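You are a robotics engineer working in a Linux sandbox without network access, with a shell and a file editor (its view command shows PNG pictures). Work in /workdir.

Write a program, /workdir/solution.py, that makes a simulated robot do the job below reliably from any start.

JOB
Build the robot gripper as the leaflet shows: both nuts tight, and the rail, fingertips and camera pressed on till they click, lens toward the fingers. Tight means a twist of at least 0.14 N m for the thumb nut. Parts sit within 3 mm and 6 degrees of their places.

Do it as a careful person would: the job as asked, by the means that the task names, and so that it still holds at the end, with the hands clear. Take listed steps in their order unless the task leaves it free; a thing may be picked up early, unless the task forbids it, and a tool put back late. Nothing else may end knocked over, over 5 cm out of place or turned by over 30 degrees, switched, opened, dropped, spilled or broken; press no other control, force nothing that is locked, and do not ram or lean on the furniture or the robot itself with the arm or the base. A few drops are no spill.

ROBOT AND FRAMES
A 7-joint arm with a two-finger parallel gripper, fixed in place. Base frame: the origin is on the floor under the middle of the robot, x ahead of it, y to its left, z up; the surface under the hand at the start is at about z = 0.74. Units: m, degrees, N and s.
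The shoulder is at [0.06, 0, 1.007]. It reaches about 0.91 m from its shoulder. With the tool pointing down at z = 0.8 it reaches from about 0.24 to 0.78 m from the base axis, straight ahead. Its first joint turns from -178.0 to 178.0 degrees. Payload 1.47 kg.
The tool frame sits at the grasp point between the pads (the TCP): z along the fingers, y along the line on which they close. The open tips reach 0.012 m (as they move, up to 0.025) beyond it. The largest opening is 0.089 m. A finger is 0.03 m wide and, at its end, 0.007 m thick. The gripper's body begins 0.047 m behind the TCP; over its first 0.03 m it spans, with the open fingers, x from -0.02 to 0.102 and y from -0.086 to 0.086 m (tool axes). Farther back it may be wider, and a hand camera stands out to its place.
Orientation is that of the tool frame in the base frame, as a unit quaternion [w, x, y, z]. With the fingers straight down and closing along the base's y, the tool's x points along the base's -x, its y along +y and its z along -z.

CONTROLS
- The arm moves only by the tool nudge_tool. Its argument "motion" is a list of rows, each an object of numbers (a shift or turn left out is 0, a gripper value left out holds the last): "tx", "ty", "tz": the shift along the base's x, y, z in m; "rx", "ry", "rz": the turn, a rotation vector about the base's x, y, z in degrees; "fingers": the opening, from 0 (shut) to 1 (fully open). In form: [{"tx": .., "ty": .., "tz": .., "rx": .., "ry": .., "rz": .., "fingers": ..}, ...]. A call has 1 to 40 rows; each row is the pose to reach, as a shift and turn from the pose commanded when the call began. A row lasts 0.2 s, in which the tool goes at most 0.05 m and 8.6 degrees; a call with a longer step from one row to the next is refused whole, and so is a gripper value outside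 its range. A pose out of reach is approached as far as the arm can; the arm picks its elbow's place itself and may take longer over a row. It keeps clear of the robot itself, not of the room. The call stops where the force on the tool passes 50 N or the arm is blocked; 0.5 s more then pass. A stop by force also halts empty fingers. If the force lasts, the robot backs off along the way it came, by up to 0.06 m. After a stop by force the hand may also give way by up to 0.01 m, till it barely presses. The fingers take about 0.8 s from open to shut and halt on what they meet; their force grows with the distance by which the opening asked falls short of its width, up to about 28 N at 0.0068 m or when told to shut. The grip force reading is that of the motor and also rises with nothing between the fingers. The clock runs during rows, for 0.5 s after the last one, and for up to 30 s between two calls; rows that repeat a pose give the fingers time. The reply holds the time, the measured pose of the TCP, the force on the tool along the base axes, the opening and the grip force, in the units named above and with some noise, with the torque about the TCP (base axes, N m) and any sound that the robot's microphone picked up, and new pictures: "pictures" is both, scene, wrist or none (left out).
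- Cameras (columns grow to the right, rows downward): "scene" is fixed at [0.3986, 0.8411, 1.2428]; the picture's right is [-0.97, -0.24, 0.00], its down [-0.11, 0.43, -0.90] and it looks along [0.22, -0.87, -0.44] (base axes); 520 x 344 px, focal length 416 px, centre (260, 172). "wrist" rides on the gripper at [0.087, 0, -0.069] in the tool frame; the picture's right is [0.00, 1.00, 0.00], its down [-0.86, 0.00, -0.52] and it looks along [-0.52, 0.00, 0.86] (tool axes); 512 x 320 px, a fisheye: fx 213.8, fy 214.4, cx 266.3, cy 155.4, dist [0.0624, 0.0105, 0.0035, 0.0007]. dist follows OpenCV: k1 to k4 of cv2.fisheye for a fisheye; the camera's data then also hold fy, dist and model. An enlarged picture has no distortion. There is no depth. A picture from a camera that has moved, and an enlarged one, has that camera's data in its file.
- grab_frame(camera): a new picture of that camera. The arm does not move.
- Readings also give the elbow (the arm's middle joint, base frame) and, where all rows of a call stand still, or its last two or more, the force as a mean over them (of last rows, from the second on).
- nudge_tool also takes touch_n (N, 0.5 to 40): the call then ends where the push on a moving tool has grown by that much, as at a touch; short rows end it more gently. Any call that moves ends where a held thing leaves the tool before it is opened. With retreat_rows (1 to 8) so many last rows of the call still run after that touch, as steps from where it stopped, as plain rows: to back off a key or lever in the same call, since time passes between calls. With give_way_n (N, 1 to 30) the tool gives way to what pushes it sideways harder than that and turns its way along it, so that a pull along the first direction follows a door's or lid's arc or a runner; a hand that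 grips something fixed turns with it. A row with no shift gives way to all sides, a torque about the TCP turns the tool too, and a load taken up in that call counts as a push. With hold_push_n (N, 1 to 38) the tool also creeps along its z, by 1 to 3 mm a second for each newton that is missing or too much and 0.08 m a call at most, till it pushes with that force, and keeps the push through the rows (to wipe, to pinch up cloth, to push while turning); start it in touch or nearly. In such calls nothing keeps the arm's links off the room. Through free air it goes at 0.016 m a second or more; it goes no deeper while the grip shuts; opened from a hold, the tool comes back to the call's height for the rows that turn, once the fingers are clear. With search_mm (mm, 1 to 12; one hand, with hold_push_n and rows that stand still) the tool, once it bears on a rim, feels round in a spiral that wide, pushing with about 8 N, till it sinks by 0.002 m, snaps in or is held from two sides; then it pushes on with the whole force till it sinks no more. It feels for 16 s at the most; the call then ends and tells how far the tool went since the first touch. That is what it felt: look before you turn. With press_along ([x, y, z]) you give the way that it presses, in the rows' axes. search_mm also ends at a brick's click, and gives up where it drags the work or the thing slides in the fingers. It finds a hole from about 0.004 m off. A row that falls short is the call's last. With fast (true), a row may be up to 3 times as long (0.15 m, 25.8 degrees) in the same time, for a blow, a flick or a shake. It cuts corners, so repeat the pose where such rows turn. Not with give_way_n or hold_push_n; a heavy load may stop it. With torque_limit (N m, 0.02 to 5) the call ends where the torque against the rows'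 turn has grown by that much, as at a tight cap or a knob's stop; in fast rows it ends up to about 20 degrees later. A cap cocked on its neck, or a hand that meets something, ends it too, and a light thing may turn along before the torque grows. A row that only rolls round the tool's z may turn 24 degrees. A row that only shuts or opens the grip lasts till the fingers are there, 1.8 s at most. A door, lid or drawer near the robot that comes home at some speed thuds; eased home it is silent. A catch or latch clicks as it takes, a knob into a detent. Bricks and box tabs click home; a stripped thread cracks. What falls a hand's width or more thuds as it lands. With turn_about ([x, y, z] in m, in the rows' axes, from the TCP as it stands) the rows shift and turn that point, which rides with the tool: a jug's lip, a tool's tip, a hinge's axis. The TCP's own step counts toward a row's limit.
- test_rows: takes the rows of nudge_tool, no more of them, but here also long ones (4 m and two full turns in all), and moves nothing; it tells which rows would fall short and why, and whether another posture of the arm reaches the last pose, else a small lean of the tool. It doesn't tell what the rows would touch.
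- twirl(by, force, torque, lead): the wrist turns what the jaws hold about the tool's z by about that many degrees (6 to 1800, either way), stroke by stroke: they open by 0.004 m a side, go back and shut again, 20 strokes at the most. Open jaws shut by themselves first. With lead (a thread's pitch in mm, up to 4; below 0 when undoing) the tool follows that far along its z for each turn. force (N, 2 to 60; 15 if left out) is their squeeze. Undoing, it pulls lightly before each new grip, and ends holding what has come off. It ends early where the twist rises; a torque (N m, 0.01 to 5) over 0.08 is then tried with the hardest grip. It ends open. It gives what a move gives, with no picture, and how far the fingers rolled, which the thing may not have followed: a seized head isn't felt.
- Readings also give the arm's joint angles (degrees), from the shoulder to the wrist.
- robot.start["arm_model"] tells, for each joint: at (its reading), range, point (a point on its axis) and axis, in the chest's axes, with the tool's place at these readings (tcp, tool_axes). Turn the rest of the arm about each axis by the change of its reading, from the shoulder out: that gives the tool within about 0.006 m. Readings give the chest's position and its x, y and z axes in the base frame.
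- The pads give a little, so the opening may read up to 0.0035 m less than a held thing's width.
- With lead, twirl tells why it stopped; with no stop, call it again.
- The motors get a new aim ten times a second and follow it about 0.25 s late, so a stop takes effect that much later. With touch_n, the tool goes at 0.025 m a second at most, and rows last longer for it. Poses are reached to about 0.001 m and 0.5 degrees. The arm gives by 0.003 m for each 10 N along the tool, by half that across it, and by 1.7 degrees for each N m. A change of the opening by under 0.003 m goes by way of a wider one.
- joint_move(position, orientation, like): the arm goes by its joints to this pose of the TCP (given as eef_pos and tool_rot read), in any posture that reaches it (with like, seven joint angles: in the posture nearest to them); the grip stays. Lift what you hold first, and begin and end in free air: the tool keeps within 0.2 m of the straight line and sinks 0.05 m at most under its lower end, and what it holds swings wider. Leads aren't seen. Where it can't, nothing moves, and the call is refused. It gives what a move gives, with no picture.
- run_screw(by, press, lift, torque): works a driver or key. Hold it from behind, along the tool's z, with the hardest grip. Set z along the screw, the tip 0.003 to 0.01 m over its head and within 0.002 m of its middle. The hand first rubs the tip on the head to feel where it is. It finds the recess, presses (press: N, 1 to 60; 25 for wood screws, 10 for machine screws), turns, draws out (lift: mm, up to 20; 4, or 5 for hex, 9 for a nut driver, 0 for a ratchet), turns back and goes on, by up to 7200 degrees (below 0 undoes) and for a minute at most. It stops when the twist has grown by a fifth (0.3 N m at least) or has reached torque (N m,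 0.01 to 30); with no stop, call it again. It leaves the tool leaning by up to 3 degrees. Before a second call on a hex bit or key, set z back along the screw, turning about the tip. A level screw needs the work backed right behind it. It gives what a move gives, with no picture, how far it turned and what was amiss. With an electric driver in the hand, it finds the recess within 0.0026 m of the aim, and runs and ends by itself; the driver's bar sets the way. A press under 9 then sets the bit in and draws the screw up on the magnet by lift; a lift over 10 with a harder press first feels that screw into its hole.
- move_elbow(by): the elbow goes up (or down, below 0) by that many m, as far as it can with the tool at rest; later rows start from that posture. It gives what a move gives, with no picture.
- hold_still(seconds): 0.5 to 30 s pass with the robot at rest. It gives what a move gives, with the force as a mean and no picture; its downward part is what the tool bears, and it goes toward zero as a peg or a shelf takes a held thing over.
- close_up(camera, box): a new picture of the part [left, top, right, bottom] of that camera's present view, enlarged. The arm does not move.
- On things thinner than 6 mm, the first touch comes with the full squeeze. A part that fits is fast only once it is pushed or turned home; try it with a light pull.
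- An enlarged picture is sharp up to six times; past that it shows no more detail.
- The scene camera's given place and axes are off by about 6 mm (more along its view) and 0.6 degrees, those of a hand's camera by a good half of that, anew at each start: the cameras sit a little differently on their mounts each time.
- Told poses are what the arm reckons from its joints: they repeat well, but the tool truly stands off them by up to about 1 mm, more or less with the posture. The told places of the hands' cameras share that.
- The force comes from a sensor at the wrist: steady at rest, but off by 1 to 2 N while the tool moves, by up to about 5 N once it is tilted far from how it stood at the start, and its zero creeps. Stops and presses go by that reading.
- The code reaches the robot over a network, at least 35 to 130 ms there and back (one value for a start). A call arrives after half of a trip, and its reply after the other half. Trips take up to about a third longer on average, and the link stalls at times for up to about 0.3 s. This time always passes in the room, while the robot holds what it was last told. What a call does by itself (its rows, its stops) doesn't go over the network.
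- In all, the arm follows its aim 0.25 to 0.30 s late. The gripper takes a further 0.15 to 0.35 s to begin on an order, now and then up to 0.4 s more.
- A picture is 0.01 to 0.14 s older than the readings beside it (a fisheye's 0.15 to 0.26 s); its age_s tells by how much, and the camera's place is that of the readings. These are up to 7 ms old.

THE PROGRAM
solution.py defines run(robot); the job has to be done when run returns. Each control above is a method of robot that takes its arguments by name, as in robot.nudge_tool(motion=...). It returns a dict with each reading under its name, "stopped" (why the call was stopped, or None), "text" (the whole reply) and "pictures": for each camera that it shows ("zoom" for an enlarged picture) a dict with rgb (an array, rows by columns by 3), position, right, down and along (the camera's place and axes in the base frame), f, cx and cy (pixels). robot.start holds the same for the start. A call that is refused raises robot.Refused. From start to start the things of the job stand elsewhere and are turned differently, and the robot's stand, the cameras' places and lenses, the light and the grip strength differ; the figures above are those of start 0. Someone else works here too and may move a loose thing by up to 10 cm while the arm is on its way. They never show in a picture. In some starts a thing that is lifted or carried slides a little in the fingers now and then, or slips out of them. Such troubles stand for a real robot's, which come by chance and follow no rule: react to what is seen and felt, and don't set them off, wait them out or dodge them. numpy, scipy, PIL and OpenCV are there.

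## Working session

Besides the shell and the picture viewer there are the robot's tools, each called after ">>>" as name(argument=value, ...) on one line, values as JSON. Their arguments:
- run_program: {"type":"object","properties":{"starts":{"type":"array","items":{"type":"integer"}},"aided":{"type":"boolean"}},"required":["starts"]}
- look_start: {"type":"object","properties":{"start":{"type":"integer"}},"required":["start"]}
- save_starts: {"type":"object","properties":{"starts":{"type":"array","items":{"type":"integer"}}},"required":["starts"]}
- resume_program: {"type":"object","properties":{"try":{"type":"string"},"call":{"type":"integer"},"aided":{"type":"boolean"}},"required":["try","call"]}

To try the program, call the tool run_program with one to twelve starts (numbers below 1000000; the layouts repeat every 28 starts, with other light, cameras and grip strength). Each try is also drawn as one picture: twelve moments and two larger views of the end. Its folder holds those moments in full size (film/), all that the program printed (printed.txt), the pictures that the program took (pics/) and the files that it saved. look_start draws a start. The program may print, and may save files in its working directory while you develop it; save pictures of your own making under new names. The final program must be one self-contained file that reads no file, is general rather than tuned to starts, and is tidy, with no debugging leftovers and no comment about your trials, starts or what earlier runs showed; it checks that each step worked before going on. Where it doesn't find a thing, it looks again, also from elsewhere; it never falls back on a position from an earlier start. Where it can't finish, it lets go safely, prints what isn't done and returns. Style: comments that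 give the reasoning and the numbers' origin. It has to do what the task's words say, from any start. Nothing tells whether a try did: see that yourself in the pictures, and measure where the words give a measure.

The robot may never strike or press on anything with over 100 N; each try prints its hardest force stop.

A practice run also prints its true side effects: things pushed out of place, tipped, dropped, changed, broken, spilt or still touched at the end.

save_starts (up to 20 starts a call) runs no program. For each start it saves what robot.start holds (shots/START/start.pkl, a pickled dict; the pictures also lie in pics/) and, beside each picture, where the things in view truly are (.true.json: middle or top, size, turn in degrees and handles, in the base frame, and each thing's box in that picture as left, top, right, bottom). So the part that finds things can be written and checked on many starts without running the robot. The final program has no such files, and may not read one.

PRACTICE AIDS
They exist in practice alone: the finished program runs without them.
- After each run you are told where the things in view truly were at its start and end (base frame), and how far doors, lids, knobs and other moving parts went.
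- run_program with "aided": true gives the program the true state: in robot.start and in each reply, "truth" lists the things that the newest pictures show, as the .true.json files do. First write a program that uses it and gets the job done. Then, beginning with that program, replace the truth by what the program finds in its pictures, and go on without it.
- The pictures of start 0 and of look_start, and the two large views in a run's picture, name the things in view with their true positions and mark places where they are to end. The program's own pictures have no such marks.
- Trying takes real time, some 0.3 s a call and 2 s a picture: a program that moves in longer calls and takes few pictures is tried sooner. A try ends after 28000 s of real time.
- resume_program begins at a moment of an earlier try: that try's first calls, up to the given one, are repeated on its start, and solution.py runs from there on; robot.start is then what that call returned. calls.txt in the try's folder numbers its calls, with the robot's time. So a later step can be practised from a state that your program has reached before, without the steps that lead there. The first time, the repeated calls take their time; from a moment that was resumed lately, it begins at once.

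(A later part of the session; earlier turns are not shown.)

```bash
cd /workdir; cat src/n_build.py; cat dev/trace.py
```

```text
# ---------------------------------------------------------------------------
# Building
# ---------------------------------------------------------------------------

# The nuts must take 0.14 N m; the rest is for what the wrist's sensor and side loads add.
TWIST = 0.2
# A nut sinks 8 mm in 6.5 turns.
PITCH = 1.25
# The arm finds a seat's height to about 1 mm and the shallowest seat is 6 mm deep, so this (m) tells in from out.
SEATED = 0.0025


class Builder(Handler):
    def __init__(self, robot):
        super().__init__(robot)
        self.built = {}

    def poses(self):
        """Where each step's part is or will be."""
        poses = {name: thing.pose for name, thing in self.built.items()}
        for step in STEPS:
            poses.setdefault(step.name, seat_of(step, poses))
        return poses

    def seat(self, step):
        return seat_of(step, self.poses())

    def ahead(self, step):
        """The shapes still to be built before this step."""
        poses = self.poses()
        return [(other.kind, poses[other.name]) for other in STEPS[:STEPS.index(step)] if other.name not in self.built]

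    # Seeing the work

    def measure_build(self, view, about):
        """Find the work as a whole. It stands flat on the table, which settles its height."""
        built = list(self.built.values())
        frame = pose(self.built['foot'].pose[:3, :3], about)
        result = wide_fit([view], [(t.kind, t.pose) for t in built], frame, (2, 2, 0.01, 0.01, 0.01, 0.7),
                          self.scene.around(*built))
        if result.share < SEEN:
            if len(built) == 1:
                self.scene.lose(self.built.pop('foot'), [built[0].middle])
            raise Trouble('the work is not where it was')
        for thing in built:
            thing.pose = result.motion @ thing.pose

    def measure_part(self, view, thing):
        """Find a seated part within its slack. True if the picture shows it there."""
        x, y, tilt, spin = SLACK[thing.kind]
        result = fit([view], [(thing.kind, thing.pose)], thing.pose, (x, y, 0.02, tilt, tilt, spin), (2.5, *FINE),
                     self.scene.around(thing))
        if result.share > SEEN and result.count > 15:
            thing.pose = result.motion @ thing.pose
            return True
        return False

    def hosts(self, step):
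        return [self.built[name] for name in (step.host, *['crank'] * (step.kind is LINK))]

    def view_seat(self, step):
        """Take a picture of a seat and of what the hand holds, and measure the work and the seat's hosts in it."""
        seat = self.seat(step)
        corners = [apply(seat, step.kind.corners), *([self.held_corners()] if self.scene.held else [])]
        view = self.arm.look(np.vstack(corners), 160)
        if self.scene.held:
            self.measure_hold(view)
        self.measure_build(view, seat[:3, 3])
        for host in self.hosts(step):
            self.measure_part(view, host)
        return view

    def confirm(self, thing, step):
        """Count a part that was let go as built, once a picture shows it in its seat."""
        scene = self.scene
        thing.pose = self.seat(step)
        for angle in (None, 90, -90, 180):
            if angle is not None:
                tool = raised(pose(turn('z', angle) @ self.built['foot'].pose[:3, :3] @ turn('z', 90) @ DOWN,
                                   np.r_[thing.middle[:2], thing.corners[:, 2].max()]), 70)
                if not np.isfinite(strain(tool[None])[0]) or scene.relief().spare(tool[None], 0.06, 0.06)[0] < 0.005:
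                    continue
                scene.travel(tool, 0.06)
            view = self.view_seat(step)
            thing.pose = self.seat(step)
            if self.measure_part(view, thing):
                thing.built, self.built[step.name] = True, thing
                return
        scene.lose(thing, [thing.middle])
        raise Trouble(f'the {thing.kind.name} is not to be seen in its seat')

    # Putting parts in

    def line_up(self, step, twin):
        """Bring the held part just over its seat. Returns the tool's pose that has it seated."""
        scene, arm, thing = self.scene, self.arm, self.scene.held
        for _ in range(3):
            self.view_seat(step)
            tool = self.seat(step) @ twin @ inverse(thing.hold)
            width = round(thing.width, 3)
            if strain(tool[None])[0] == np.inf or scene.relief().spare(tool[None], width, width + PLAY)[0] < -0.3 * MM:
                raise Trouble(f'as the {thing.kind.name} is held, the hand has no room at its seat')
            if step.kind is NUT and (lean_of(tool) > 2 or np.linalg.norm(thing.hold[:2, 3]) > 0.0015):
                raise Trouble('the nut is held off the axis that it is to turn about')
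            far = math.dist(arm.tool[:2, 3], tool[:2, 3]) > 0.003 or angle_between(arm.tool, tool) > 3
            arm.follow([raised(tool, step.depth + 8)] + [raised(tool, step.depth + 3)] * (not far), pace=0.3)
            scene.check_hold()
            if not far:
                return tool
        raise Trouble(f'the {thing.kind.name} will not line up with its seat')

    def insert(self, step, twin, reach):
        """Lower the held part into its seat, feeling for it up to reach (mm) aside. True if it is home."""
        scene, arm, thing = self.scene, self.arm, self.scene.held
        tool = self.line_up(step, twin)
        heard = len(arm.sounds)
        arm.creep([raised(tool, -3)], 4, 1.25)
        scene.check_hold()
        if step.kind is NUT:
            return abs(arm.tool[2, 3] - tool[2, 3] - 0.0085) < 0.003
        if arm.tool[2, 3] - tool[2, 3] > SEATED:
            arm.feel(12 if step.kind in CLICKING else 9, reach)
            scene.check_hold()
        # A press far out on the rail levers it off its catch from about 20 N on, so it grows by steps.
        for push in (8, 12, 16, 20):
            if step.kind in CLICKING and arm.sounds[heard:][-1:] != ['snap'] and arm.tool[2, 3] - tool[2, 3] < 0.006:
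                arm.creep([raised(arm.tool, -12)], push, 0.6)
        if abs(arm.tool[2, 3] - tool[2, 3]) > SEATED or (step.kind in CLICKING and 'snap' not in arm.sounds[heard:]):
            return False
        if step.kind is SLIDER:
            # It drops into the channel anywhere along the rail, but its link needs it within 1 mm.
            along = self.seat(step)[:3, 0]
            off = (tool[:3, 3] - arm.tool[:3, 3]) @ along
            if abs(off) > 0.6 * MM:
                arm.creep([raised(shifted(arm.tool, off * along), 0.3)], 3, 0.6)
        return True

    def put_in(self, step, twin):
        scene, arm, thing = self.scene, self.arm, self.scene.held
        scene.travel(raised(self.seat(step) @ twin @ inverse(thing.hold), step.depth + 8))
        for reach in (3, 4, 5):
            if self.insert(step, twin, reach):
                break
            self.withdraw(step)
        else:
            raise Trouble(f'the {thing.kind.name} does not go in')
        if step.kind is NUT:
            self.screw(step)
        else:
            self.let_go()
        self.confirm(thing, step)

    def withdraw(self, step):
        """Lift the held part till it is clear of its seat. After a press the arm first has to give up its lead."""
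        arm = self.arm
        for _ in range(4):
            lift = self.seat(step)[2, 3] + (step.depth + 8) * MM - self.held_corners()[:, 2].min()
            if lift > 0.002:
                arm.creep([shifted(arm.tool, lift * UP)], 20)
                self.scene.check_hold()

    def screw(self, step):
        """Run the nut that stands on its stud down and tighten it."""
        scene, arm, nut = self.scene, self.arm, self.scene.held
        nut.pose, scene.held = arm.tool @ nut.hold, None
        for _ in range(7):
            stop = arm.call('twirl', by=1800, force=20, torque=TWIST, lead=PITCH)['stopped']
            view = self.view_seat(step)
            seat = self.seat(step)
            height = (arm.tool @ nut.hold)[2, 3] - seat[2, 3]
            start = shifted(seat, max(0, height) * UP)
            result = wide_fit([view], [(NUT, start)], start, (0.2, 0.2, 3, 0.1, 0.1, 0.01), scene.around(nut))
            if result.share < SEEN:
                arm.follow([raised(arm.tool, 35)], pace=0.5)
                scene.lose(nut, [nut.middle])
                raise Trouble('the nut has come off its stud')
            nut.pose = result.motion @ start
            height = nut.pose[2, 3] - seat[2, 3]
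            if 'twist' in str(stop) and height < 0.0015:
                arm.follow([raised(arm.tool, 35)], pace=0.5)
                return
            # The fingers follow the thread blindly, so they are put back in their place on the nut.
            place = seat[:3, 3] + (height + abs(nut.hold[2, 3])) * UP
            arm.creep([pose(arm.tool[:3, :3], place)], 3, 1)
        arm.follow([raised(arm.tool, 35)], pace=0.5)
        raise Trouble('the nut does not come tight')

    # Choosing what to do next

    def find_missing(self, kind):
        """Look for whatever was lost, and for a part of this kind if none is at hand."""
        scene = self.scene
        if len(scene.hints) or not scene.of(FOOT) or not any(not thing.built for thing in scene.of(kind)):
            scene.search()
        if not scene.of(FOOT):
            raise Trouble('the foot is not to be found')
        if 'foot' not in self.built:
            foot = self.built['foot'] = scene.of(FOOT)[0]
            # The foot is the same both ways round. With the post on the far side, the arm needn't reach over it.
            foot.pose = foot.pose @ at(yaw=180 * (foot.pose[:3, 1] @ (foot.middle - SHOULDER) < 0))
            foot.built = True

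    def early_move(self, thing):
        """A move to a stop for a part whose turn has not come, or None."""
        step = [step for step in STEPS if step.kind is thing.kind][-1]
        return plan_move(self.scene, thing, self.seat(step), step.lean, ahead=self.ahead(step))

    def make_way(self, thing):
        """For a part that can't be taken: move what keeps the hand from it, or drag it nearer, or clear a lane for that."""
        scene = self.scene
        lane = thing.middle + 0.06 * unit((SHOULDER - thing.middle) * (1, 1, 0))
        near = sorted((other for other in scene.loose() if other is not thing and math.dist(other.middle, lane) < 0.22),
                      key=lambda other: np.linalg.norm(other.corners - lane, axis=1).min())[:5]
        blockers = [other for other in near if can_take(thing, scene.relief(thing, other))]
        drag = plan_drag(scene, thing)
        if drag:
            return self.drag(drag)
        for other in blockers + near:
            move = self.early_move(other)
            if move:
                self.take(move)
                return self.set_down(move.stop)
        raise Trouble(f'there is no way to take the {thing.kind.name}')

    def fetch_early(self):
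        """Move a part that the growing work would put out of reach. True if there was one."""
        scene = self.scene
        for step in STEPS[5:]:
            for thing in [thing for thing in scene.loose() if thing.kind is step.kind]:
                later = Relief([shape for shape in scene.shapes(thing) if not shape[0].grips] + self.ahead(step), scene.table)
                if not can_take(thing, later):
                    move = self.early_move(thing)
                    if move:
                        self.take(move)
                        self.set_down(move.stop)
                    else:
                        self.make_way(thing)
                    return True
        return False

    def advance(self, step, tries):
        """One move toward a step. Each earlier try makes one more regrasp less welcome."""
        scene = self.scene
        self.find_missing(step.kind)
        if scene.held:
            self.put_aside()
        if step is STEPS[0] and tries < 6 and self.fetch_early():
            return
        parts = [thing for thing in scene.loose() if thing.kind is step.kind]
        if not parts:
            raise Trouble(f'no {step.kind.name} is to be found')
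        moves = [plan_move(scene, thing, self.seat(step), step.lean, min(tries, 2)) for thing in parts]
        if not any(moves):
            return self.make_way(parts[tries % len(parts)])
        move = min(filter(None, moves), key=lambda move: move.cost)
        self.take(move)
        if move.stop is None:
            self.put_in(step, move.twin)
        else:
            self.set_down(move.stop)

    def do(self, step):
        for tries in range(16):
            try:
                self.advance(step, tries)
            except Trouble as trouble:
                print(f'At the {step.name}: {trouble}.')
            if step.name in self.built:
                return True
        return False

    def finish(self):
        """Free the hand and take it well clear of the work."""
        scene = self.scene
        if scene.held:
            self.put_aside()
        bearing = np.clip(self.arm.numbers()[0], -45, 45)
        scene.travel(from_polar((bearing, 0.3, 1.05, 0, 0, 0)), FULL_GAP)


def run(robot):
    builder = Builder(robot)
    try:
        builder.scene.survey()
        all(step.name in builder.built or builder.do(step) for step in STEPS)
        builder.finish()
    except Trouble as trouble:
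        print(f'Stopped: {trouble}.')
    left = [step.name for step in STEPS if step.name not in builder.built]
    print('Not done: ' + ', '.join(left) + '.' if left else 'The gripper is built.')


# ======================= dev tracing (never in the final file) =======================
import pickle, os, json, time, traceback, copyreg, sys
_log = open('trace.txt', 'w', buffering=1)
def say(*a): print(*a, file=_log)
np.set_printoptions(precision=2, suppress=True, linewidth=200)
_calls = [0]; _pics = [0]
class Traced:
    def __init__(self, robot): self._r = robot; self.start = robot.start; self.Refused = robot.Refused; self._last = robot.start
    def __getattr__(self, name):
        f = getattr(self._r, name)
        def call(**kw):
            try: r = f(**kw)
            except Exception as e: say('REFUSED', name, e); raise
            _calls[0] += 1
            if name in ('close_up', 'grab_frame', 'test_rows'): return r
            m = kw.get('motion'); o = {k: v for k, v in kw.items() if k != 'motion'}
            what = name if not m else '%dr d%s%s' % (len(m), np.round([m[-1].get(k, 0) * 1e3 for k in ('tx', 'ty', 'tz')], 1), ' f%.2f' % m[-1]['fingers'] if 'fingers' in m[-1] else '')
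            extra = {k: v for k, v in r.items() if k not in ('t', 'eef_pos', 'tool_rot', 'ft_force', 'ft_torque', 'finger_gap', 'grip_force', 'joint angles', 'elbow', 'chest position', 'chest axes', 'text', 'pictures', 'stopped', 'truth', 'mean force', 'mean torque') and not k.startswith(('joints allow', 'stopped in'))}
            say('  #%d t%.0f %s %s -> went%s z%.1f F%s gap%.1f%s%s' % (_calls[0], r['t'], what, ' '.join('%s=%s' % kv for kv in o.items() if kv[0] != 'press_along'), np.round((np.array(r['eef_pos']) - self._last['eef_pos']) * 1e3, 1), r['eef_pos'][2] * 1e3,
                np.round(r['ft_force'], 1), r['finger_gap'] * 1e3, ' STOP ' + str(r['stopped']).split(';')[0].replace('stopped in ','').replace('the force on the tool changed by as much as was asked','touch') if r['stopped'] else '', ' ' + str(extra) if extra else ''))
            if name in ('twirl', 'move_elbow'): say('     j', r['joint angles'], r['ft_torque'])
            self._last = r
            return r
        return call
_zoom = Arm.zoom
_current = [None]
def _flush():
    v = _current[0]
    if v is not None: cv2.imwrite('v%03d.jpg' % v.number, v.drawn, [cv2.IMWRITE_JPEG_QUALITY, 88])
def zoom(self, box):
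    _flush()
    class R:
        def close_up(s, **kw):
            s.r = robot.close_up(**kw); return s.r
    robot, r = self.robot, R(); self.robot = r
    try: v = _zoom(self, box)
    finally: self.robot = robot
    pic = r.r['pictures']['zoom']; _pics[0] += 1; v.number = _pics[0]
    v.drawn = (255 * (pic['rgb'][:, :, ::-1] / 255.) ** .7).astype(np.uint8).copy()
    cv2.putText(v.drawn, '%d %s' % (v.number, _stage[0]), (4, 16), 0, .55, (0, 255, 255), 2)
    b = _builder[0]
    pickle.dump(dict(pic=pic, tcp=self.tool[:3, 3].copy(), mount=self.mount, gap=self.gap, stage=_stage[0], state=_state(b)), open('v%03d.pkl' % v.number, 'wb'))
    _current[0] = v
    return v
Arm.zoom = zoom
_stage = ['survey']; _builder = [None]; _quiet = [0]
def _logged(f, tag):
    def g(views, group, frame, doubt, *rest):
        _quiet[0] += 1
        try: r = f(views, group, frame, doubt, *rest)
        finally: _quiet[0] -= 1
        if not _quiet[0] and len(views) == 1 and hasattr(views[0], 'drawn') and isinstance(group[0][0], Kind):
            v = views[0]; D = inverse(frame) @ r.motion @ frame
            say('  %s v%d %s: share %.2f n%d d%s r%s' % (tag, v.number, group[0][0].name if len(group) == 1 else 'build', r.share, r.count, np.round(D[:3, 3] * 1e3, 1), np.round(np.degrees(rotvec(D[:3, :3])), 1)))
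            pts = apply(r.motion, seen_edges(v, group, r.motion, rest[-1])[0])
            for u in v.project(pts): cv2.circle(v.drawn, tuple((u * 16).astype(int)), 12, ((255, 0, 255) if tag == 'fit' else (255, 255, 0)) if len(group) == 1 else (0, 255, 0), -1, cv2.LINE_AA, 4)
        return r
    return g
fit = _logged(fit, 'fit'); wide_fit = _logged(wide_fit, 'wide')
def _hush(owner, name):
    f = getattr(owner, name) if owner else globals()[name]
    def g(*a, **k):
        _quiet[0] += 1
        try: return f(*a, **k)
        finally: _quiet[0] -= 1
    setattr(owner, name, g) if owner else globals().__setitem__(name, g)
_hush(Scene, 'detect'); _hush(None, 'merit')
def _state(b):
    s = b.scene
    return dict(things=[dict(vars(t), kind=t.kind.name) for t in s.things], held=s.things.index(s.held) if s.held in s.things else None,
                built={n: s.things.index(t) for n, t in b.built.items()}, table=vars(s.table), green=s.green, hints=s.hints, mount=b.arm.mount)
def _announce(name):
    f = getattr(Builder, name)
    def g(self, *a, **k):
        what = ' '.join(x.name if isinstance(x, Step) else x.kind.name if isinstance(x, Thing) else
                        '%s cost%.1f w%.0f lean%.0f tcp%s' % (x.thing.kind.name, x.cost, x.width * 1e3, lean_of(x.tool), inverse(x.hold)[:3, 3] * 1e3) if isinstance(x, Move) else '%s lean%.0f pull%s' % (x.thing.kind.name, lean_of(x.tool), x.pull * 1e3) if isinstance(x, Drag) else '' for x in a)
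        if name == 'advance':
            say('== %s try %d (call %d) cpu %.0f' % (what, a[1], _calls[0], time.process_time())); pickle.dump(dict(_state(self), lens=self.arm.lens), open('state%d.pkl' % _calls[0], 'wb'))
        else: say(' ' + name, what)
        _stage[0] = name + ' ' + what[:24]
        return f(self, *a, **k)
    setattr(Builder, name, g)
for _n in ('advance', 'take', 'set_down', 'put_in', 'drag', 'make_way', 'put_aside', 'confirm', 'finish'): _announce(_n)
_init = Builder.__init__
def _binit(self, robot):
    _builder[0] = self
    if RESUME:
        d = pickle.load(open(RESUME, 'rb')); _calls[0] = int(RESUME.split('state')[-1][:-4])
        self.robot = robot; robot.start = dict(robot.start, pictures=dict(wrist=d['lens']))
        _T = Table.__init__; Table.__init__ = lambda t, p: vars(t).update(d['table'])
        _init(self, robot); s = self.scene
        kinds = {k.name: k for k in [*KIT, LEAFLET]}
        for t in d['things']:
            th = Thing(kinds[t['kind']], t['pose']); vars(th).update(t, kind=th.kind); s.things.append(th)
        self.built = {n: s.things[k] for n, k in d['built'].items()}
        s.green, s.calibrated, self.arm.mount = d['green'], True, d['mount']
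        s.survey = lambda: None; s.hints = d.get('hints', s.hints); s.held = None if d['held'] is None else s.things[d['held']]
    else: _init(self, robot)
Builder.__init__ = _binit
_print = print
def print(*a, **k):
    _print(*a, **k)
    if 'file' not in k: say('!!', *a)
_run = run
def run(robot):
    try: _run(Traced(robot))
    except BaseException: say(traceback.format_exc()); raise
    finally: _flush()
_detect = Scene.detect
def _d(self, scans, any_way):
    before = list(self.things); _detect(self, scans, any_way)
    say('  detect(%d scans): new %s; missing %s' % (len(scans), ['%s r%.2f z%.0f up%s' % (t.kind.name, math.dist(t.middle[:2], SHOULDER[:2]), t.middle[2] * 1e3, np.round(t.pose[2, :3], 1)) for t in self.things if t not in before] if before[2:] else '..', [k.name for k in self.missing()]))
Scene.detect = _d
if UNTIL < 99: STEPS_ALL = STEPS; _do = Builder.do; Builder.do = lambda self, step: STEPS.index(step) < UNTIL and _do(self, step)
```

```bash
cd /workdir; cat dev/sum.sh dev/tr.sh dev/sheet.py dev/vlib.py dev/lib.py; grep -n 'build:\|^==\|!!' runs/016_start0/trace.txt | cut -c1-120 | head -110
```

```text
#!/bin/bash
# sum.sh RUN : one block per start with the troubles
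for d in /workdir/runs/$1*; do f=$d/trace.txt
echo "## $(basename $d) $(grep -o ' t[0-9]* ' $f | tail -1) calls $(grep -c '^  #' $f) searches $(grep -c search_mm $f) pops $(grep -c "pop" $f) $(grep -o 'cpu [0-9]*' $f | tail -1) last: $(grep '^==' $f | tail -1 | cut -c4-40)"
grep -E '^!!|Error|REFUSED' $f | uniq -c | sed -E 's/^ +1 //; s/^ +//; s/!! //' | cut -c1-150 | head -${N:-8}; done
#!/bin/bash
# tr.sh RUN 'from' 'to' : compact trace
sed -n "/== $2/,/== ${3:-zzzz}/p" /workdir/runs/$1*/trace.txt | sed -E 's/ spread\[[^]]*\]//; s/ +/ /g; s/\[ /[/g; s/ \]/]/g; s/-0\. /0 /g; s/([0-9])\. /\1 /g; s/([0-9])\.\]/\1]/g' | sed -E 's/it sank and bears again, or is held from two sides/SANK/; s/the tool went since the first touch/since/; s/hold_push_n/push/' | cut -c1-${W:-220}
import sys,cv2,numpy as np,glob
run=sorted(glob.glob('/workdir/runs/'+sys.argv[1]+'*'))[-1]; ns=[]
for a in sys.argv[2:]:
    if '-' in a: x,y=a.split('-'); ns+=range(int(x),int(y)+1)
    else: ns.append(int(a))
ims=[im for im in (cv2.imread('%s/v%03d.jpg'%(run,n)) for n in ns) if im is not None]
ims=[cv2.resize(im,(512,512)) for im in ims]
n=min(len(ims),3 if len(ims)<=6 else 4 if len(ims)<=12 else 6)
while len(ims)%n: ims.append(0*ims[0])
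im=np.vstack([np.hstack(ims[j:j+n]) for j in range(0,len(ims),n)]); s=min(1,1600/im.shape[1])
cv2.imwrite('/tmp/a.png',cv2.resize(im,None,fx=s,fy=s,interpolation=cv2.INTER_AREA))
from scenes import *
def vload(run,n):
    d=pickle.load(open(sorted(glob.glob(f'/workdir/runs/{run}*'))[-1]+'/v%03d.pkl'%n,'rb'))
    v=View(d['pic'],d['tcp'],d['mount']); v.gap=d['gap']; v.pic=d['pic']; v.stage=d['stage']; st=d['state']
    th=[]
    for t in st['things']:
        x=Thing(KINDS[t['kind']],t['pose']); vars(x).update(t,kind=x.kind); th.append(x)
    held=th[st['held']] if st['held'] is not None else None
    if held: held.pose=v.tool@held.hold
    v.things,v.held,v.built,v.green=th,held,{n:th[k] for n,k in st['built'].items()},st['green']
    v.hand=(hand_shadow(v.gap),v.tool)
    return v
import glob,os,pickle,sys,time
os.environ['OMP_NUM_THREADS']='1'
def load(g,upto='z'):
    for f in sorted(glob.glob('/workdir/src/*.py')):
        if os.path.basename(f)[0]<=upto: exec(compile(open(f).read(),f,'exec'),g)
    g['np'].set_printoptions(precision=2,suppress=True,linewidth=200)
16:== housing  try 0 (call 21) cpu 7
37:== first nut  try 0 (call 33) cpu 13
47:  wide v15 build: share 0.90 n230 d[-0.8 -0.  -0. ] r[ 0. -0. -0.]
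53:  wide v16 build: share 0.94 n113 d[-0.3  0.1 -0. ] r[-0.  -0.   0.1]
59:  wide v17 build: share 0.97 n113 d[ 0.1 -0.2 -0. ] r[-0. -0. -0.]
65:  wide v18 build: share 0.87 n160 d[ 1.   0.8 -0. ] r[ 0.  -0.  -0.1]
70:  wide v19 build: share 0.95 n262 d[ 0.1 -0.3 -0. ] r[ 0.  -0.   0.1]
73:== second nut  try 0 (call 51) cpu 18
83:  wide v21 build: share 0.90 n158 d[-0.3 -0.6 -0. ] r[-0.  -0.   0.2]
89:  wide v22 build: share 0.95 n199 d[-0.9  0.4  0. ] r[ 0.  -0.   0.1]
95:  wide v23 build: share 0.92 n179 d[ 0.1 -0.2  0. ] r[-0. -0.  0.]
101:  wide v24 build: share 0.94 n122 d[ 0.3 -0.5 -0. ] r[ 0.  -0.  -0.2]
106:  wide v25 build: share 0.97 n203 d[-0.   0.1 -0. ] r[ 0.  0. -0.]
109:== servo  try 0 (call 69) cpu 21
119:  wide v27 build: share 0.95 n279 d[0.5 0.4 0. ] r[-0. -0.  0.]
127:  wide v28 build: share 0.90 n451 d[ 0.2 -0.2  0. ] r[-0.   0.   0.1]
130:== rail  try 0 (call 81) cpu 22
140:  wide v30 build: share 0.87 n240 d[ 0. -0. -0.] r[-0.   0.  -0.3]
148:  wide v31 build: share 0.91 n281 d[-0.5 -0.1 -0. ] r[ 0.  -0.  -0.1]
151:== crank  try 0 (call 93) cpu 24
167:== crank  try 1 (call 104) cpu 24
179:  wide v35 build: share 0.89 n298 d[-0.3  0.2  0. ] r[ 0.  -0.  -0.1]
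186:  wide v36 build: share 0.86 n380 d[0.1 0.4 0. ] r[ 0.  -0.   0.1]
189:== first slider  try 0 (call 116) cpu 25
201:  wide v38 build: share 0.90 n403 d[ 0.1 -0.7  0. ] r[ 0. -0. -0.]
208:  wide v39 build: share 0.89 n523 d[ 0.2  0.4 -0. ] r[-0. -0.  0.]
211:== second slider  try 0 (call 128) cpu 26
221:  wide v41 build: share 0.94 n112 d[-0.2 -0.6 -0. ] r[-0.  -0.   0.3]
228:  wide v42 build: share 0.96 n236 d[ 0.   0.6 -0. ] r[-0. -0. -0.]
231:== first link  try 0 (call 139) cpu 27
241:  wide v44 build: share 0.87 n381 d[ 0.1 -0.4 -0. ] r[ 0.  -0.  -0.2]
249:  wide v45 build: share 0.78 n491 d[ 0.2  0.1 -0. ] r[0.  0.  0.1]
253:== second link  try 0 (call 150) cpu 28
263:  wide v47 build: share 0.89 n421 d[ 0.1 -0.6 -0. ] r[-0.   0.   0.2]
272:  wide v48 build: share 0.66 n430 d[-0.5  0.4  0. ] r[-0. -0.  0.]
276:== first finger  try 0 (call 162) cpu 29
286:  wide v50 build: share 0.66 n308 d[ 0.1 -0.5  0. ] r[-0.   0.  -0.3]
293:  wide v51 build: share 0.74 n467 d[ 0.  -0.2  0. ] r[-0.  0.  0.]
296:== second finger  try 0 (call 173) cpu 31
306:  wide v53 build: share 0.69 n244 d[-0.1  1.7  0. ] r[-0.  -0.  -0.6]
313:  wide v54 build: share 0.65 n355 d[ 0.3 -0.1  0. ] r[-0.  -0.   0.2]
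316:== first fingertip  try 0 (call 184) cpu 32
326:  wide v56 build: share 0.72 n460 d[0. 0. 0.] r[ 0.  -0.   0.5]
334:  wide v57 build: share 0.63 n657 d[-0.1 -0.1  0. ] r[-0.  -0.  -0.1]
337:== second fingertip  try 0 (call 196) cpu 34
347:  wide v59 build: share 0.58 n273 d[0.3 0.1 0. ] r[-0.  -0.  -0.1]
348:!! At the second fingertip: the work is not where it was.
349:== second fingertip  try 1 (call 202) cpu 35
368:  wide v62 build: share 0.53 n206 d[ 0.  -0.3 -0. ] r[-0.  -0.  -0.2]
369:!! At the second fingertip: the work is not where it was.
370:== second fingertip  try 2 (call 214) cpu 37
389:  wide v65 build: share 0.53 n205 d[-0.  -0.2 -0. ] r[ 0.  -0.  -0.5]
390:!! At the second fingertip: the work is not where it was.
391:== second fingertip  try 3 (call 226) cpu 39
410:  wide v68 build: share 0.55 n214 d[-0.  -0.2 -0. ] r[ 0.  -0.  -0.3]
411:!! At the second fingertip: the work is not where it was.
412:== second fingertip  try 4 (call 238) cpu 40
431:  wide v71 build: share 0.54 n206 d[-0.1 -0.1 -0. ] r[ 0.  -0.  -0.3]
432:!! At the second fingertip: the work is not where it was.
433:== second fingertip  try 5 (call 250) cpu 42
452:  wide v74 build: share 0.51 n193 d[-0.  -0.1 -0. ] r[ 0.  -0.  -0.8]
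453:!! At the second fingertip: the work is not where it was.
454:== second fingertip  try 6 (call 262) cpu 44
473:  wide v77 build: share 0.52 n201 d[-0.1 -0.1 -0. ] r[ 0.  -0.  -0.5]
474:!! At the second fingertip: the work is not where it was.
475:== second fingertip  try 7 (call 274) cpu 46
494:  wide v80 build: share 0.56 n214 d[ 0.1 -0.  -0. ] r[ 0.  -0.  -0.3]
495:!! At the second fingertip: the work is not where it was.
496:== second fingertip  try 8 (call 286) cpu 47
515:  wide v83 build: share 0.54 n207 d[ 0.2 -0.1 -0. ] r[ 0.  -0.  -0.4]
516:!! At the second fingertip: the work is not where it was.
517:== second fingertip  try 9 (call 298) cpu 49
536:  wide v86 build: share 0.51 n195 d[-0.  -0.1 -0. ] r[ 0.  -0.  -0.7]
537:!! At the second fingertip: the work is not where it was.
538:== second fingertip  try 10 (call 310) cpu 51
557:  wide v89 build: share 0.57 n217 d[-0.2 -0.2 -0. ] r[ 0.  -0.  -0.3]
558:!! At the second fingertip: the work is not where it was.
559:== second fingertip  try 11 (call 322) cpu 52
578:  wide v92 build: share 0.55 n212 d[-0.1 -0.3 -0. ] r[ 0.  -0.  -0.5]
579:!! At the second fingertip: the work is not where it was.
580:== second fingertip  try 12 (call 334) cpu 54
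599:  wide v95 build: share 0.55 n216 d[-0.2 -0.3 -0. ] r[-0.  -0.  -0.3]
600:!! At the second fingertip: the work is not where it was.
601:== second fingertip  try 13 (call 346) cpu 55
620:  wide v98 build: share 0.51 n199 d[-0.1 -0.1 -0. ] r[-0.  -0.  -0.3]
621:!! At the second fingertip: the work is not where it was.
622:== second fingertip  try 14 (call 358) cpu 57
641:  wide v101 build: share 0.51 n199 d[-0.1 -0.1 -0. ] r[ 0.  -0.  -0.5]
642:!! At the second fingertip: the work is not where it was.
643:== second fingertip  try 15 (call 370) cpu 58
662:  wide v104 build: share 0.56 n216 d[ 0.1 -0.1 -0. ] r[ 0.  -0.  -0.3]
663:!! At the second fingertip: the work is not where it was.
675:!! Not done: second fingertip, post, camera.
```

```bash
cd /workdir; W=150 dev/tr.sh 016_start0 'first link' 'second fingertip  try 1' | grep -v '#'; python dev/sheet.py 016_start0 44 45 47 48 57 59
```

```text
== first link try 0 (call 139) cpu 27
 take link cost0.9 w13 lean0 tcp[6 0 -19.14]
 wide v43 link: share 0.99 n125 d[0.5 -0.1 -0] r[0 0 0.3]
 put_in first link 
 fit v44 link: share 0.98 n58 d[-0.5 0 -0] r[0 0.6 0.3]
 wide v44 link: share 0.98 n58 d[-1.9 0 2] r[0 -1.2 0.2]
 wide v44 build: share 0.87 n381 d[0.1 -0.4 -0] r[0 0 -0.2]
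 fit v44 slider: share 0.92 n124 d[0 0 -0] r[0 0 -0]
 fit v44 crank: share 0.91 n62 d[0.3 0 -0] r[0 0 -0.9]
 confirm link first link
 wide v45 build: share 0.78 n491 d[0.2 0.1 -0] r[0 0 0.1]
 fit v45 slider: share 0.86 n146 d[0.3 -0.1 -0] r[0 0 0.3]
 fit v45 crank: share 0.87 n96 d[-0.3 0.1 0] r[0 0 -0.2]
 fit v45 link: share 0.95 n106 d[0.3 -0.3 -0] r[0 0 0.2]
== second link try 0 (call 150) cpu 28
 take link cost1.0 w13 lean0 tcp[6 0 -19.14]
 wide v46 link: share 0.95 n122 d[-0.5 -0.1 -0] r[0 0 -0.1]
 put_in second link 
 fit v47 link: share 1.00 n76 d[-0.2 0 0.1] r[0 -0.5 0.3]
 wide v47 link: share 0.99 n76 d[-1.3 0 1.3] r[0.1 -1.6 0.2]
 wide v47 build: share 0.89 n421 d[0.1 -0.6 -0] r[0 0 0.2]
 fit v47 slider: share 0.96 n37 d[0.1 0.2 -0] r[0 0.1 -0.5]
 fit v47 crank: share 0.88 n108 d[0.1 -0.2 0] r[0 0 -0.1]
 confirm link second link
 wide v48 build: share 0.66 n430 d[-0.5 0.4 0] r[0 0 0]
 fit v48 slider: share 0.55 n59 d[0.3 -0.1 0] r[0 0 0.3]
 fit v48 crank: share 0.77 n99 d[-0.1 0.8 0] r[0 0 -0.5]
 fit v48 link: share 0.97 n110 d[0.5 -1.2 -0] r[0 0 -0.8]
== first finger try 0 (call 162) cpu 29
 take finger cost10.9 w8 lean40 tcp[-13 22.06 93.01]
 wide v49 finger: share 0.81 n145 d[1 0.1 -0] r[0 0 -0.7]
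 put_in first finger 
 fit v50 finger: share 0.85 n38 d[0.2 -0.2 0.1] r[0.2 0.2 -0.2]
 wide v50 finger: share 0.86 n38 d[-0.5 -0.2 0.8] r[0.2 0.1 -0]
 wide v50 build: share 0.66 n308 d[0.1 -0.5 0] r[0 0 -0.3]
 fit v50 slider: share 0.96 n19 d[0.5 0 0] r[0 0 0.5]
 confirm finger first finger
 wide v51 build: share 0.74 n467 d[0 -0.2 0] r[0 0 0]
 fit v51 slider: share 0.81 n58 d[0.2 0.1 0] r[0 0 0]
 fit v51 finger: share 0.83 n121 d[0.4 -0.6 0] r[-0.2 -0.6 -0.4]
== second finger try 0 (call 173) cpu 31
 take finger cost11.2 w8 lean50 tcp[-13 21.94 91.31]
 wide v52 finger: share 0.72 n154 d[-0.2 1.3 0] r[0 0 0.2]
 put_in second finger 
 fit v53 finger: share 0.90 n119 d[0.6 0 0] r[0 -0.1 0]
 wide v53 finger: share 0.91 n121 d[-0.4 -0.2 1.1] r[0 0.9 0.4]
 wide v53 build: share 0.69 n244 d[-0.1 1.7 0] r[0 0 -0.6]
 fit v53 slider: share 0.92 n144 d[0.2 -0.3 0] r[0 0 1.3]
 confirm finger second finger
 wide v54 build: share 0.65 n355 d[0.3 -0.1 0] r[0 0 0.2]
 fit v54 slider: share 0.85 n106 d[0 -0.4 0] r[0 0 -0.7]
 fit v54 finger: share 0.71 n125 d[1 -0.3 0] r[0.2 -1.6 3]
== first fingertip try 0 (call 184) cpu 32
 take fingertip cost0.4 w24 lean0 tcp[0 0 36.62]
 wide v55 fingertip: share 1.00 n109 d[1.7 -0.3 -0] r[0 0 0.6]
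 put_in first fingertip 
 fit v56 fingertip: share 0.99 n59 d[-0.8 -0.1 0.2] r[0.1 0.6 -0.1]
 wide v56 fingertip: share 0.99 n59 d[-1.1 -0.1 0.6] r[0 0.8 -0.1]
 wide v56 build: share 0.72 n460 d[0 0 0] r[0 0 0.5]
 fit v56 finger: share 0.98 n124 d[-0.7 0 0] r[0 0.5 0.1]
 confirm fingertip first fingertip
 wide v57 build: share 0.63 n657 d[-0.1 -0.1 0] r[0 0 -0.1]
 fit v57 finger: share 0.92 n86 d[-1 0.1 -0] r[-0.1 0.7 0.1]
 fit v57 fingertip: share 0.81 n89 d[-2.2 0 -0] r[0.1 2.4 -0.2]
== second fingertip try 0 (call 196) cpu 34
 take fingertip cost1.9 w24 lean10 tcp[9.35 0 34.25]
 wide v58 fingertip: share 0.93 n102 d[-0.1 -1.6 0] r[0 0 -0.5]
 put_in second fingertip 
 fit v59 fingertip: share 1.00 n73 d[0 -0.1 0.1] r[-0.3 0.6 -0]
 wide v59 fingertip: share 1.00 n73 d[-0.4 -0.2 0.6] r[-0.3 0.8 -0.1]
 wide v59 build: share 0.58 n273 d[0.3 0.1 0] r[0 0 -0.1]
!! At the second fingertip: the work is not where it was.
== second fingertip try 1 (call 202) cpu 35
```

View /tmp/a.png

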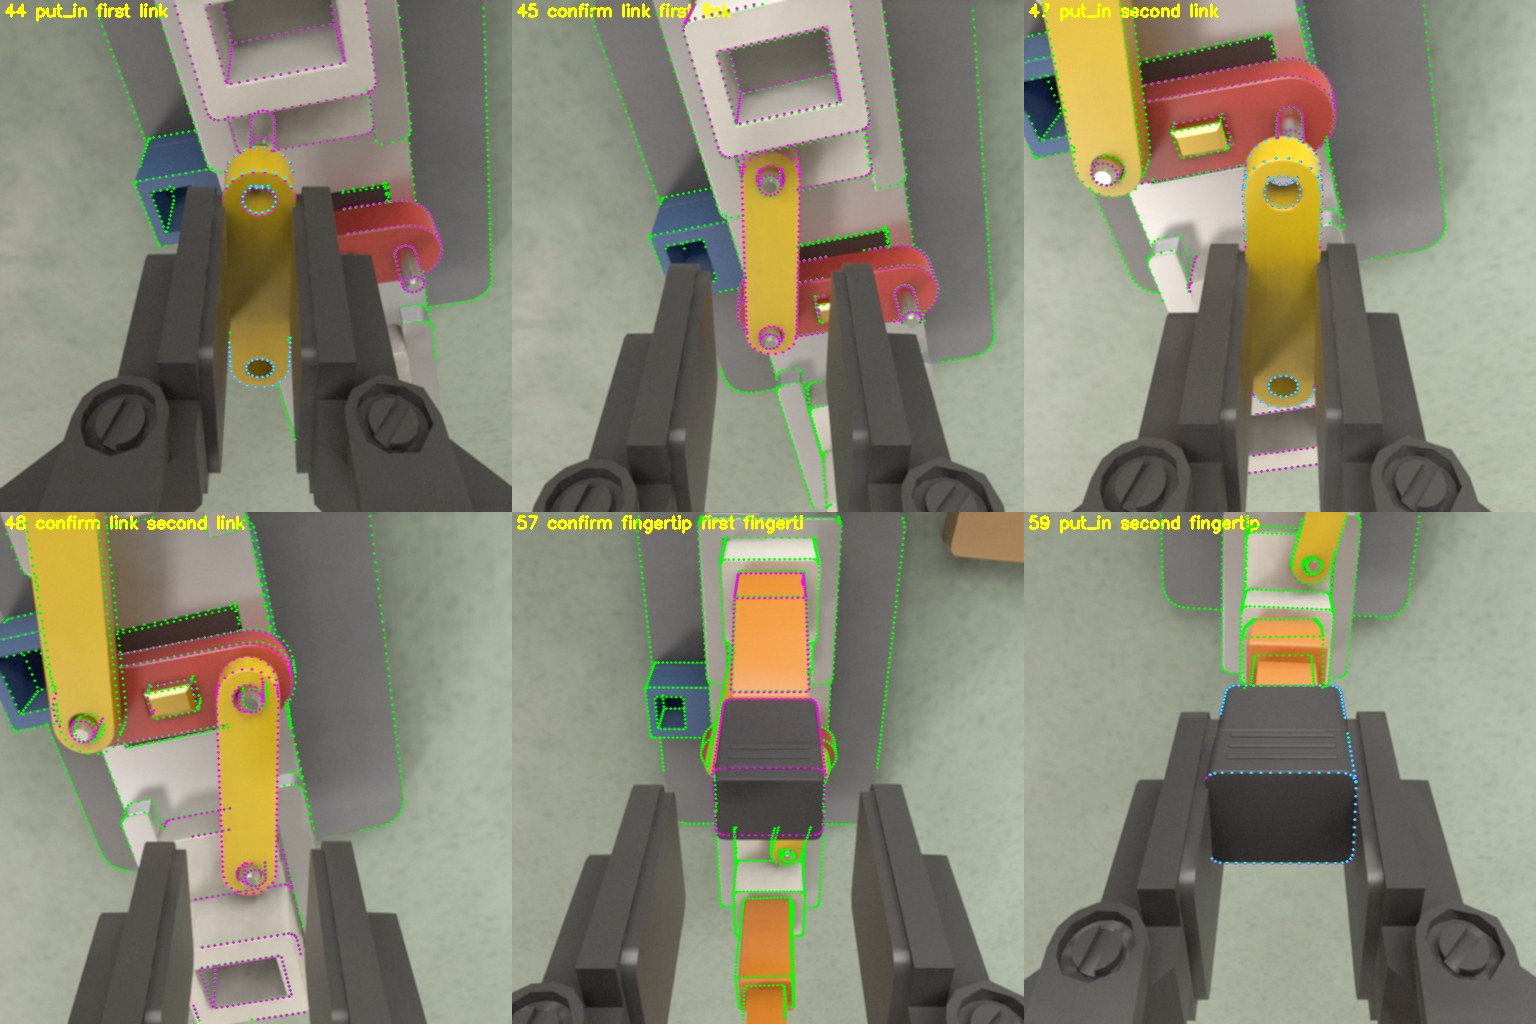

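```bash
cd /workdir; grep -n '^==\|!!\|pop\|detect' runs/016_start11/trace.txt | cut -c1-170 | sed -n '14,90p'
```

```text
143:== servo  try 0 (call 91) cpu 39
163:== rail  try 0 (call 102) cpu 42
184:== crank  try 0 (call 114) cpu 43
192:!! At the crank: the crank left the fingers.
193:== crank  try 1 (call 119) cpu 44
196:  detect(1 scans): new ['crank r0.62 z750 up[ 0. -0.  1.]']; missing []
216:== first slider  try 0 (call 133) cpu 45
238:== second slider  try 0 (call 145) cpu 46
258:== first link  try 0 (call 156) cpu 47
280:== second link  try 0 (call 167) cpu 48
296:== second link  try 1 (call 178) cpu 50
310:== second link  try 2 (call 188) cpu 51
336:== first finger  try 0 (call 201) cpu 51
350:  #210 t713 3r d[0. 0. 0.] hold_push_n=9 search_mm=3 -> went[ 3.3 -1.9 -7.2] z919.0 F[-1.2  0.   3. ] gap8.0 STOP row 3: it sank and bears again, or is held from two 
363:  #217 t727 3r d[0. 0. 0.] hold_push_n=9 search_mm=4 -> went[ 3.4 -1.3 -7.8] z918.6 F[-1.5 -0.1  2.6] gap8.0 STOP row 3: it sank and bears again, or is held from two 
376:  #224 t741 3r d[0. 0. 0.] hold_push_n=9 search_mm=5 -> went[ 4.3 -0.3 -7.6] z918.9 F[-1.4  0.1  3. ] gap8.0 STOP row 3: it sank and bears again, or is held from two 
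378:!! At the first finger: the finger does not go in.
379:== first finger  try 1 (call 225) cpu 54
402:  #240 t776 3r d[0. 0. 0.] hold_push_n=9 search_mm=3 -> went[  1.2   1.4 -20.4] z904.1 F[-1.5  0.2  1.1] gap8.0 STOP row 3: it sank and bears again, or is held from t
407:!! At the first finger: the work is not where it was.
408:== first finger  try 2 (call 243) cpu 56
432:!! At the first finger: the work is not where it was.
433:== first finger  try 3 (call 257) cpu 59
452:!! At the first finger: the work is not where it was.
453:== first finger  try 4 (call 269) cpu 61
468:  #279 t856 3r d[0. 0. 0.] hold_push_n=9 search_mm=3 -> went[  3.1   0.  -21.9] z880.9 F[-0.2 -0.2  7.5] gap19.8 {'the tool went since the first touch': [0.0027, -0.0
482:  #287 t884 3r d[0. 0. 0.] hold_push_n=9 search_mm=4 -> went[ 1.2 -2.1 -3.2] z885.1 F[3.7 4.  7.1] gap19.8 {'the tool went since the first touch': [0.0009, -0.0023, -
489:== second finger  try 0 (call 290) cpu 64
503:== second finger  try 1 (call 300) cpu 65
523:== first fingertip  try 0 (call 311) cpu 67
564:!! At the first fingertip: the fingertip will not line up with its seat.
565:== first fingertip  try 1 (call 332) cpu 71
615:== second fingertip  try 0 (call 361) cpu 76
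630:!! At the second fingertip: the work is not where it was.
631:== second fingertip  try 1 (call 369) cpu 78
657:!! At the second fingertip: the work is not where it was.
658:== second fingertip  try 2 (call 384) cpu 80
684:!! At the second fingertip: the work is not where it was.
685:== second fingertip  try 3 (call 399) cpu 82
711:!! At the second fingertip: the work is not where it was.
712:== second fingertip  try 4 (call 414) cpu 84
738:!! At the second fingertip: the work is not where it was.
739:== second fingertip  try 5 (call 429) cpu 86
765:!! At the second fingertip: the work is not where it was.
766:== second fingertip  try 6 (call 444) cpu 88
792:!! At the second fingertip: the work is not where it was.
793:== second fingertip  try 7 (call 459) cpu 90
819:!! At the second fingertip: the work is not where it was.
820:== second fingertip  try 8 (call 474) cpu 92
846:!! At the second fingertip: the work is not where it was.
847:== second fingertip  try 9 (call 489) cpu 95
881:!! At the second fingertip: the work is not where it was.
882:== second fingertip  try 10 (call 510) cpu 97
897:!! At the second fingertip: the work is not where it was.
898:== second fingertip  try 11 (call 518) cpu 99
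915:!! At the second fingertip: the fingertip lies otherwise than it seemed.
916:== second fingertip  try 12 (call 528) cpu 101
928:!! At the second fingertip: the fingertip left the fingers.
929:== second fingertip  try 13 (call 535) cpu 103
933:  detect(1 scans): new ['fingertip r0.49 z752 up[0. 1. 0.]']; missing []
951:== second fingertip  try 14 (call 550) cpu 106
960:!! At the second fingertip: the fingers stopped short of the fingertip.
961:== second fingertip  try 15 (call 556) cpu 108
970:!! At the second fingertip: the fingers stopped short of the fingertip.
975:!! Not done: second fingertip, post, camera.
```

```bash
cd /workdir; grep -n '^==\|!!\|pop\|detect' runs/016_start26/trace.txt | cut -c1-170 | sed -n '22,40p'; W=190 dev/tr.sh 016_start26 'second finger  try 1 ' 'second finger  try 3 '
```

```text
191:== crank  try 0 (call 121) cpu 53
201:!! At the crank: the crank left the fingers.
202:== crank  try 1 (call 127) cpu 53
204:  detect(1 scans): new ['crank r0.57 z750 up[-0.  0.  1.]']; missing []
224:== first slider  try 0 (call 140) cpu 54
247:== second slider  try 0 (call 153) cpu 55
261:== second slider  try 1 (call 163) cpu 56
281:== first link  try 0 (call 174) cpu 57
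303:== second link  try 0 (call 185) cpu 58
317:== second link  try 1 (call 195) cpu 58
339:== first finger  try 0 (call 206) cpu 59
355:== first finger  try 1 (call 217) cpu 60
375:== second finger  try 0 (call 228) cpu 63
383:!! At the second finger: the finger left the fingers.
384:== second finger  try 1 (call 233) cpu 64
388:  detect(1 scans): new ['finger r0.56 z750 up[0. 1. 0.]']; missing []
402:== second finger  try 2 (call 246) cpu 65
406:!! At the second finger: the arm fell short of its goal.
407:== second finger  try 3 (call 248) cpu 66
== second finger try 1 (call 233) cpu 64
 #234 t754 move_elbow by=0.2 -> went[0.1 1.5 0.5] z788.3 F[-0.5 -0.4 -0.2] gap0.0 {'out of reach, approached as far as the arm can': 'row 1'}
 j [-15.5, 33.5, 13.4, 103.5, -5.9, 41.3, -40.1] [0.06, -0.07, -0.01]
 #235 t756 9r d[-164.3 -17.8 189.7] f1.00 -> went[-164.7 -17.9 189.8] z978.1 F[0.3 -0.5 -0.8] gap88.8
 detect(1 scans): new ['finger r0.56 z750 up[0 1 0]']; missing []
 take finger cost15.3 w8 lean0 tcp[-13 17.97 86.5]
 #237 t760 8r d[176 -12.1 -155.2] f0.19 -> went[176.8 -12.4 -155.3] z822.8 F[-0.5 -0.4 -0.3] gap16.8
 wide v72 finger: share 0.86 n122 d[0.4 0.3 0] r[0 0 0.2]
 #239 t763 14r d[0 0.7 -55] touch_n=4 -> went[-0.3 1.1 -55.3] z767.5 F[-0.4 -0.3 -0.2] gap16.8
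 #240 t765 1r d[0 0 0] f0.00 -> went[0 -0.1 0.2] z767.7 F[-0.3 -0.4 0] gap8.0
 set_down 
 #241 t767 9r d[-90 -17.8 13.9] -> went[-89.8 -18.1 13.8] z781.5 F[0.2 -0.3 -0.5] gap8.0
 fit v73 finger: share 1.00 n43 d[-1 0.2 0.1] r[0.2 0.6 0.1]
 wide v73 finger: share 0.98 n62 d[-3.2 0.5 2.3] r[0.3 -0.3 0.4]
 #243 t770 8r d[1.1 0.1 -10.9] touch_n=3 -> went[0.8 0.4 -10.8] z770.7 F[-0.3 -0.4 -0.4] gap8.0
 #244 t772 19r d[0 0 -11] touch_n=2 -> went[-0.4 -0.1 -3.2] z767.5 F[-0.1 -0.5 0.1] gap8.0 STOP row 8: touch
 #245 t773 1r d[0 0 0] f0.19 -> went[-0.1 0 0] z767.5 F[-0.1 -0.4 0] gap16.8
 #246 t774 3r d[0.4 0.1 35] -> went[1.1 0.5 35.5] z803.0 F[-0.1 -0.3 -0.2] gap16.8
== second finger try 2 (call 246) cpu 65
 take finger cost8.5 w8 lean40 tcp[-13 22.06 93.01]
 #247 t777 8r d[40.2 -5.6 11.5] f0.19 -> went[38.5 -5.7 15.1] z818.1 F[-0.6 0.2 0] gap16.8 {'out of reach, approached as far as the arm can': 'row 8 (row 8: the arm is stretched; short by 0.
 #248 t778 3r d[1.3 -0.2 -4] f0.19 -> went[-2.2 -0.2 6.9] z825.0 F[-0.7 0.2 -0.1] gap16.8 {'out of reach, approached as far as the arm can': 'row 2 (row 2: the arm is stretched; short by 0.0
!! At the second finger: the arm fell short of its goal.
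== second finger try 3 (call 248) cpu 66
```

```bash
cd /workdir; grep -E '#24[78] ' runs/016_start26/trace.txt | cut -c100-520; grep -h 'out of reach' runs/016*/trace.txt | grep -v move_elbow | cut -c1-60,130-330 | head -5; grep -c 'out of reach' runs/016*/trace.txt; ls runs/016_start26/ | grep -v '^v\|^state'; grep -n -m3 'pop' runs/016_start11/trace.txt | cut -c1-400
```

```text
out of reach, approached as far as the arm can': 'row 8 (row 8: the arm is stretched; short by 0.005 m and 1.0 degrees)'}
out of reach, approached as far as the arm can': 'row 2 (row 2: the arm is stretched; short by 0.009 m and 0.0 degrees)'}
  #247 t777 8r d[40.2 -5.6 11.5] f0.19  -> went[38.5 -5.7 15r as the arm can': 'row 8 (row 8: the arm is stretched; short by 0.005 m and 1.0 degrees)'}
  #248 t778 3r d[ 1.3 -0.2 -4. ] f0.19  -> went[-2.2 -0.2  6r as the arm can': 'row 2 (row 2: the arm is stretched; short by 0.009 m and 0.0 degrees)'}
  #249 t780 2r d[  3.5  -0.  -10.9] f0.19  -> went[ 0.1 -0.1 far as the arm can': 'row 1 (row 1: the arm is stretched; short by 0.007 m and 0.0 degrees)'}
  #250 t780 2r d[ 3.4  0.1 -8.8] f0.19  -> went[ 0.   1.  -2r as the arm can': 'row 1 (row 1: the arm is stretched; short by 0.005 m and 0.0 degrees)'}
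  #251 t782 2r d[ 3.4 -0.9 -6.7] f0.19  -> went[-0.2  0.  -1r as the arm can': 'row 1 (row 1: the arm is stretched; short by 0.004 m and 0.0 degrees)'}
runs/016_start0/trace.txt:6
runs/016_start11/trace.txt:52
runs/016_start2/trace.txt:3
runs/016_start26/trace.txt:35
runs/016_start6/trace.txt:12
runs/016_start8/trace.txt:5
calls.txt
film
film.png
pics
printed.txt
solution.py
trace.txt
350:  #210 t713 3r d[0. 0. 0.] hold_push_n=9 search_mm=3 -> went[ 3.3 -1.9 -7.2] z919.0 F[-1.2  0.   3. ] gap8.0 STOP row 3: it sank and bears again, or is held from two sides {'the tool went since the first touch': [0.0028, -0.0022, -0.0069], 'heard': 'pop'}
363:  #217 t727 3r d[0. 0. 0.] hold_push_n=9 search_mm=4 -> went[ 3.4 -1.3 -7.8] z918.6 F[-1.5 -0.1  2.6] gap8.0 STOP row 3: it sank and bears again, or is held from two sides {'the tool went since the first touch': [0.0034, -0.0017, -0.0076], 'heard': 'pop'}
376:  #224 t741 3r d[0. 0. 0.] hold_push_n=9 search_mm=5 -> went[ 4.3 -0.3 -7.6] z918.9 F[-1.4  0.1  3. ] gap8.0 STOP row 3: it sank and bears again, or is held from two sides {'the tool went since the first touch': [0.0041, -0.0006, -0.0072], 'heard': 'pop'}
```

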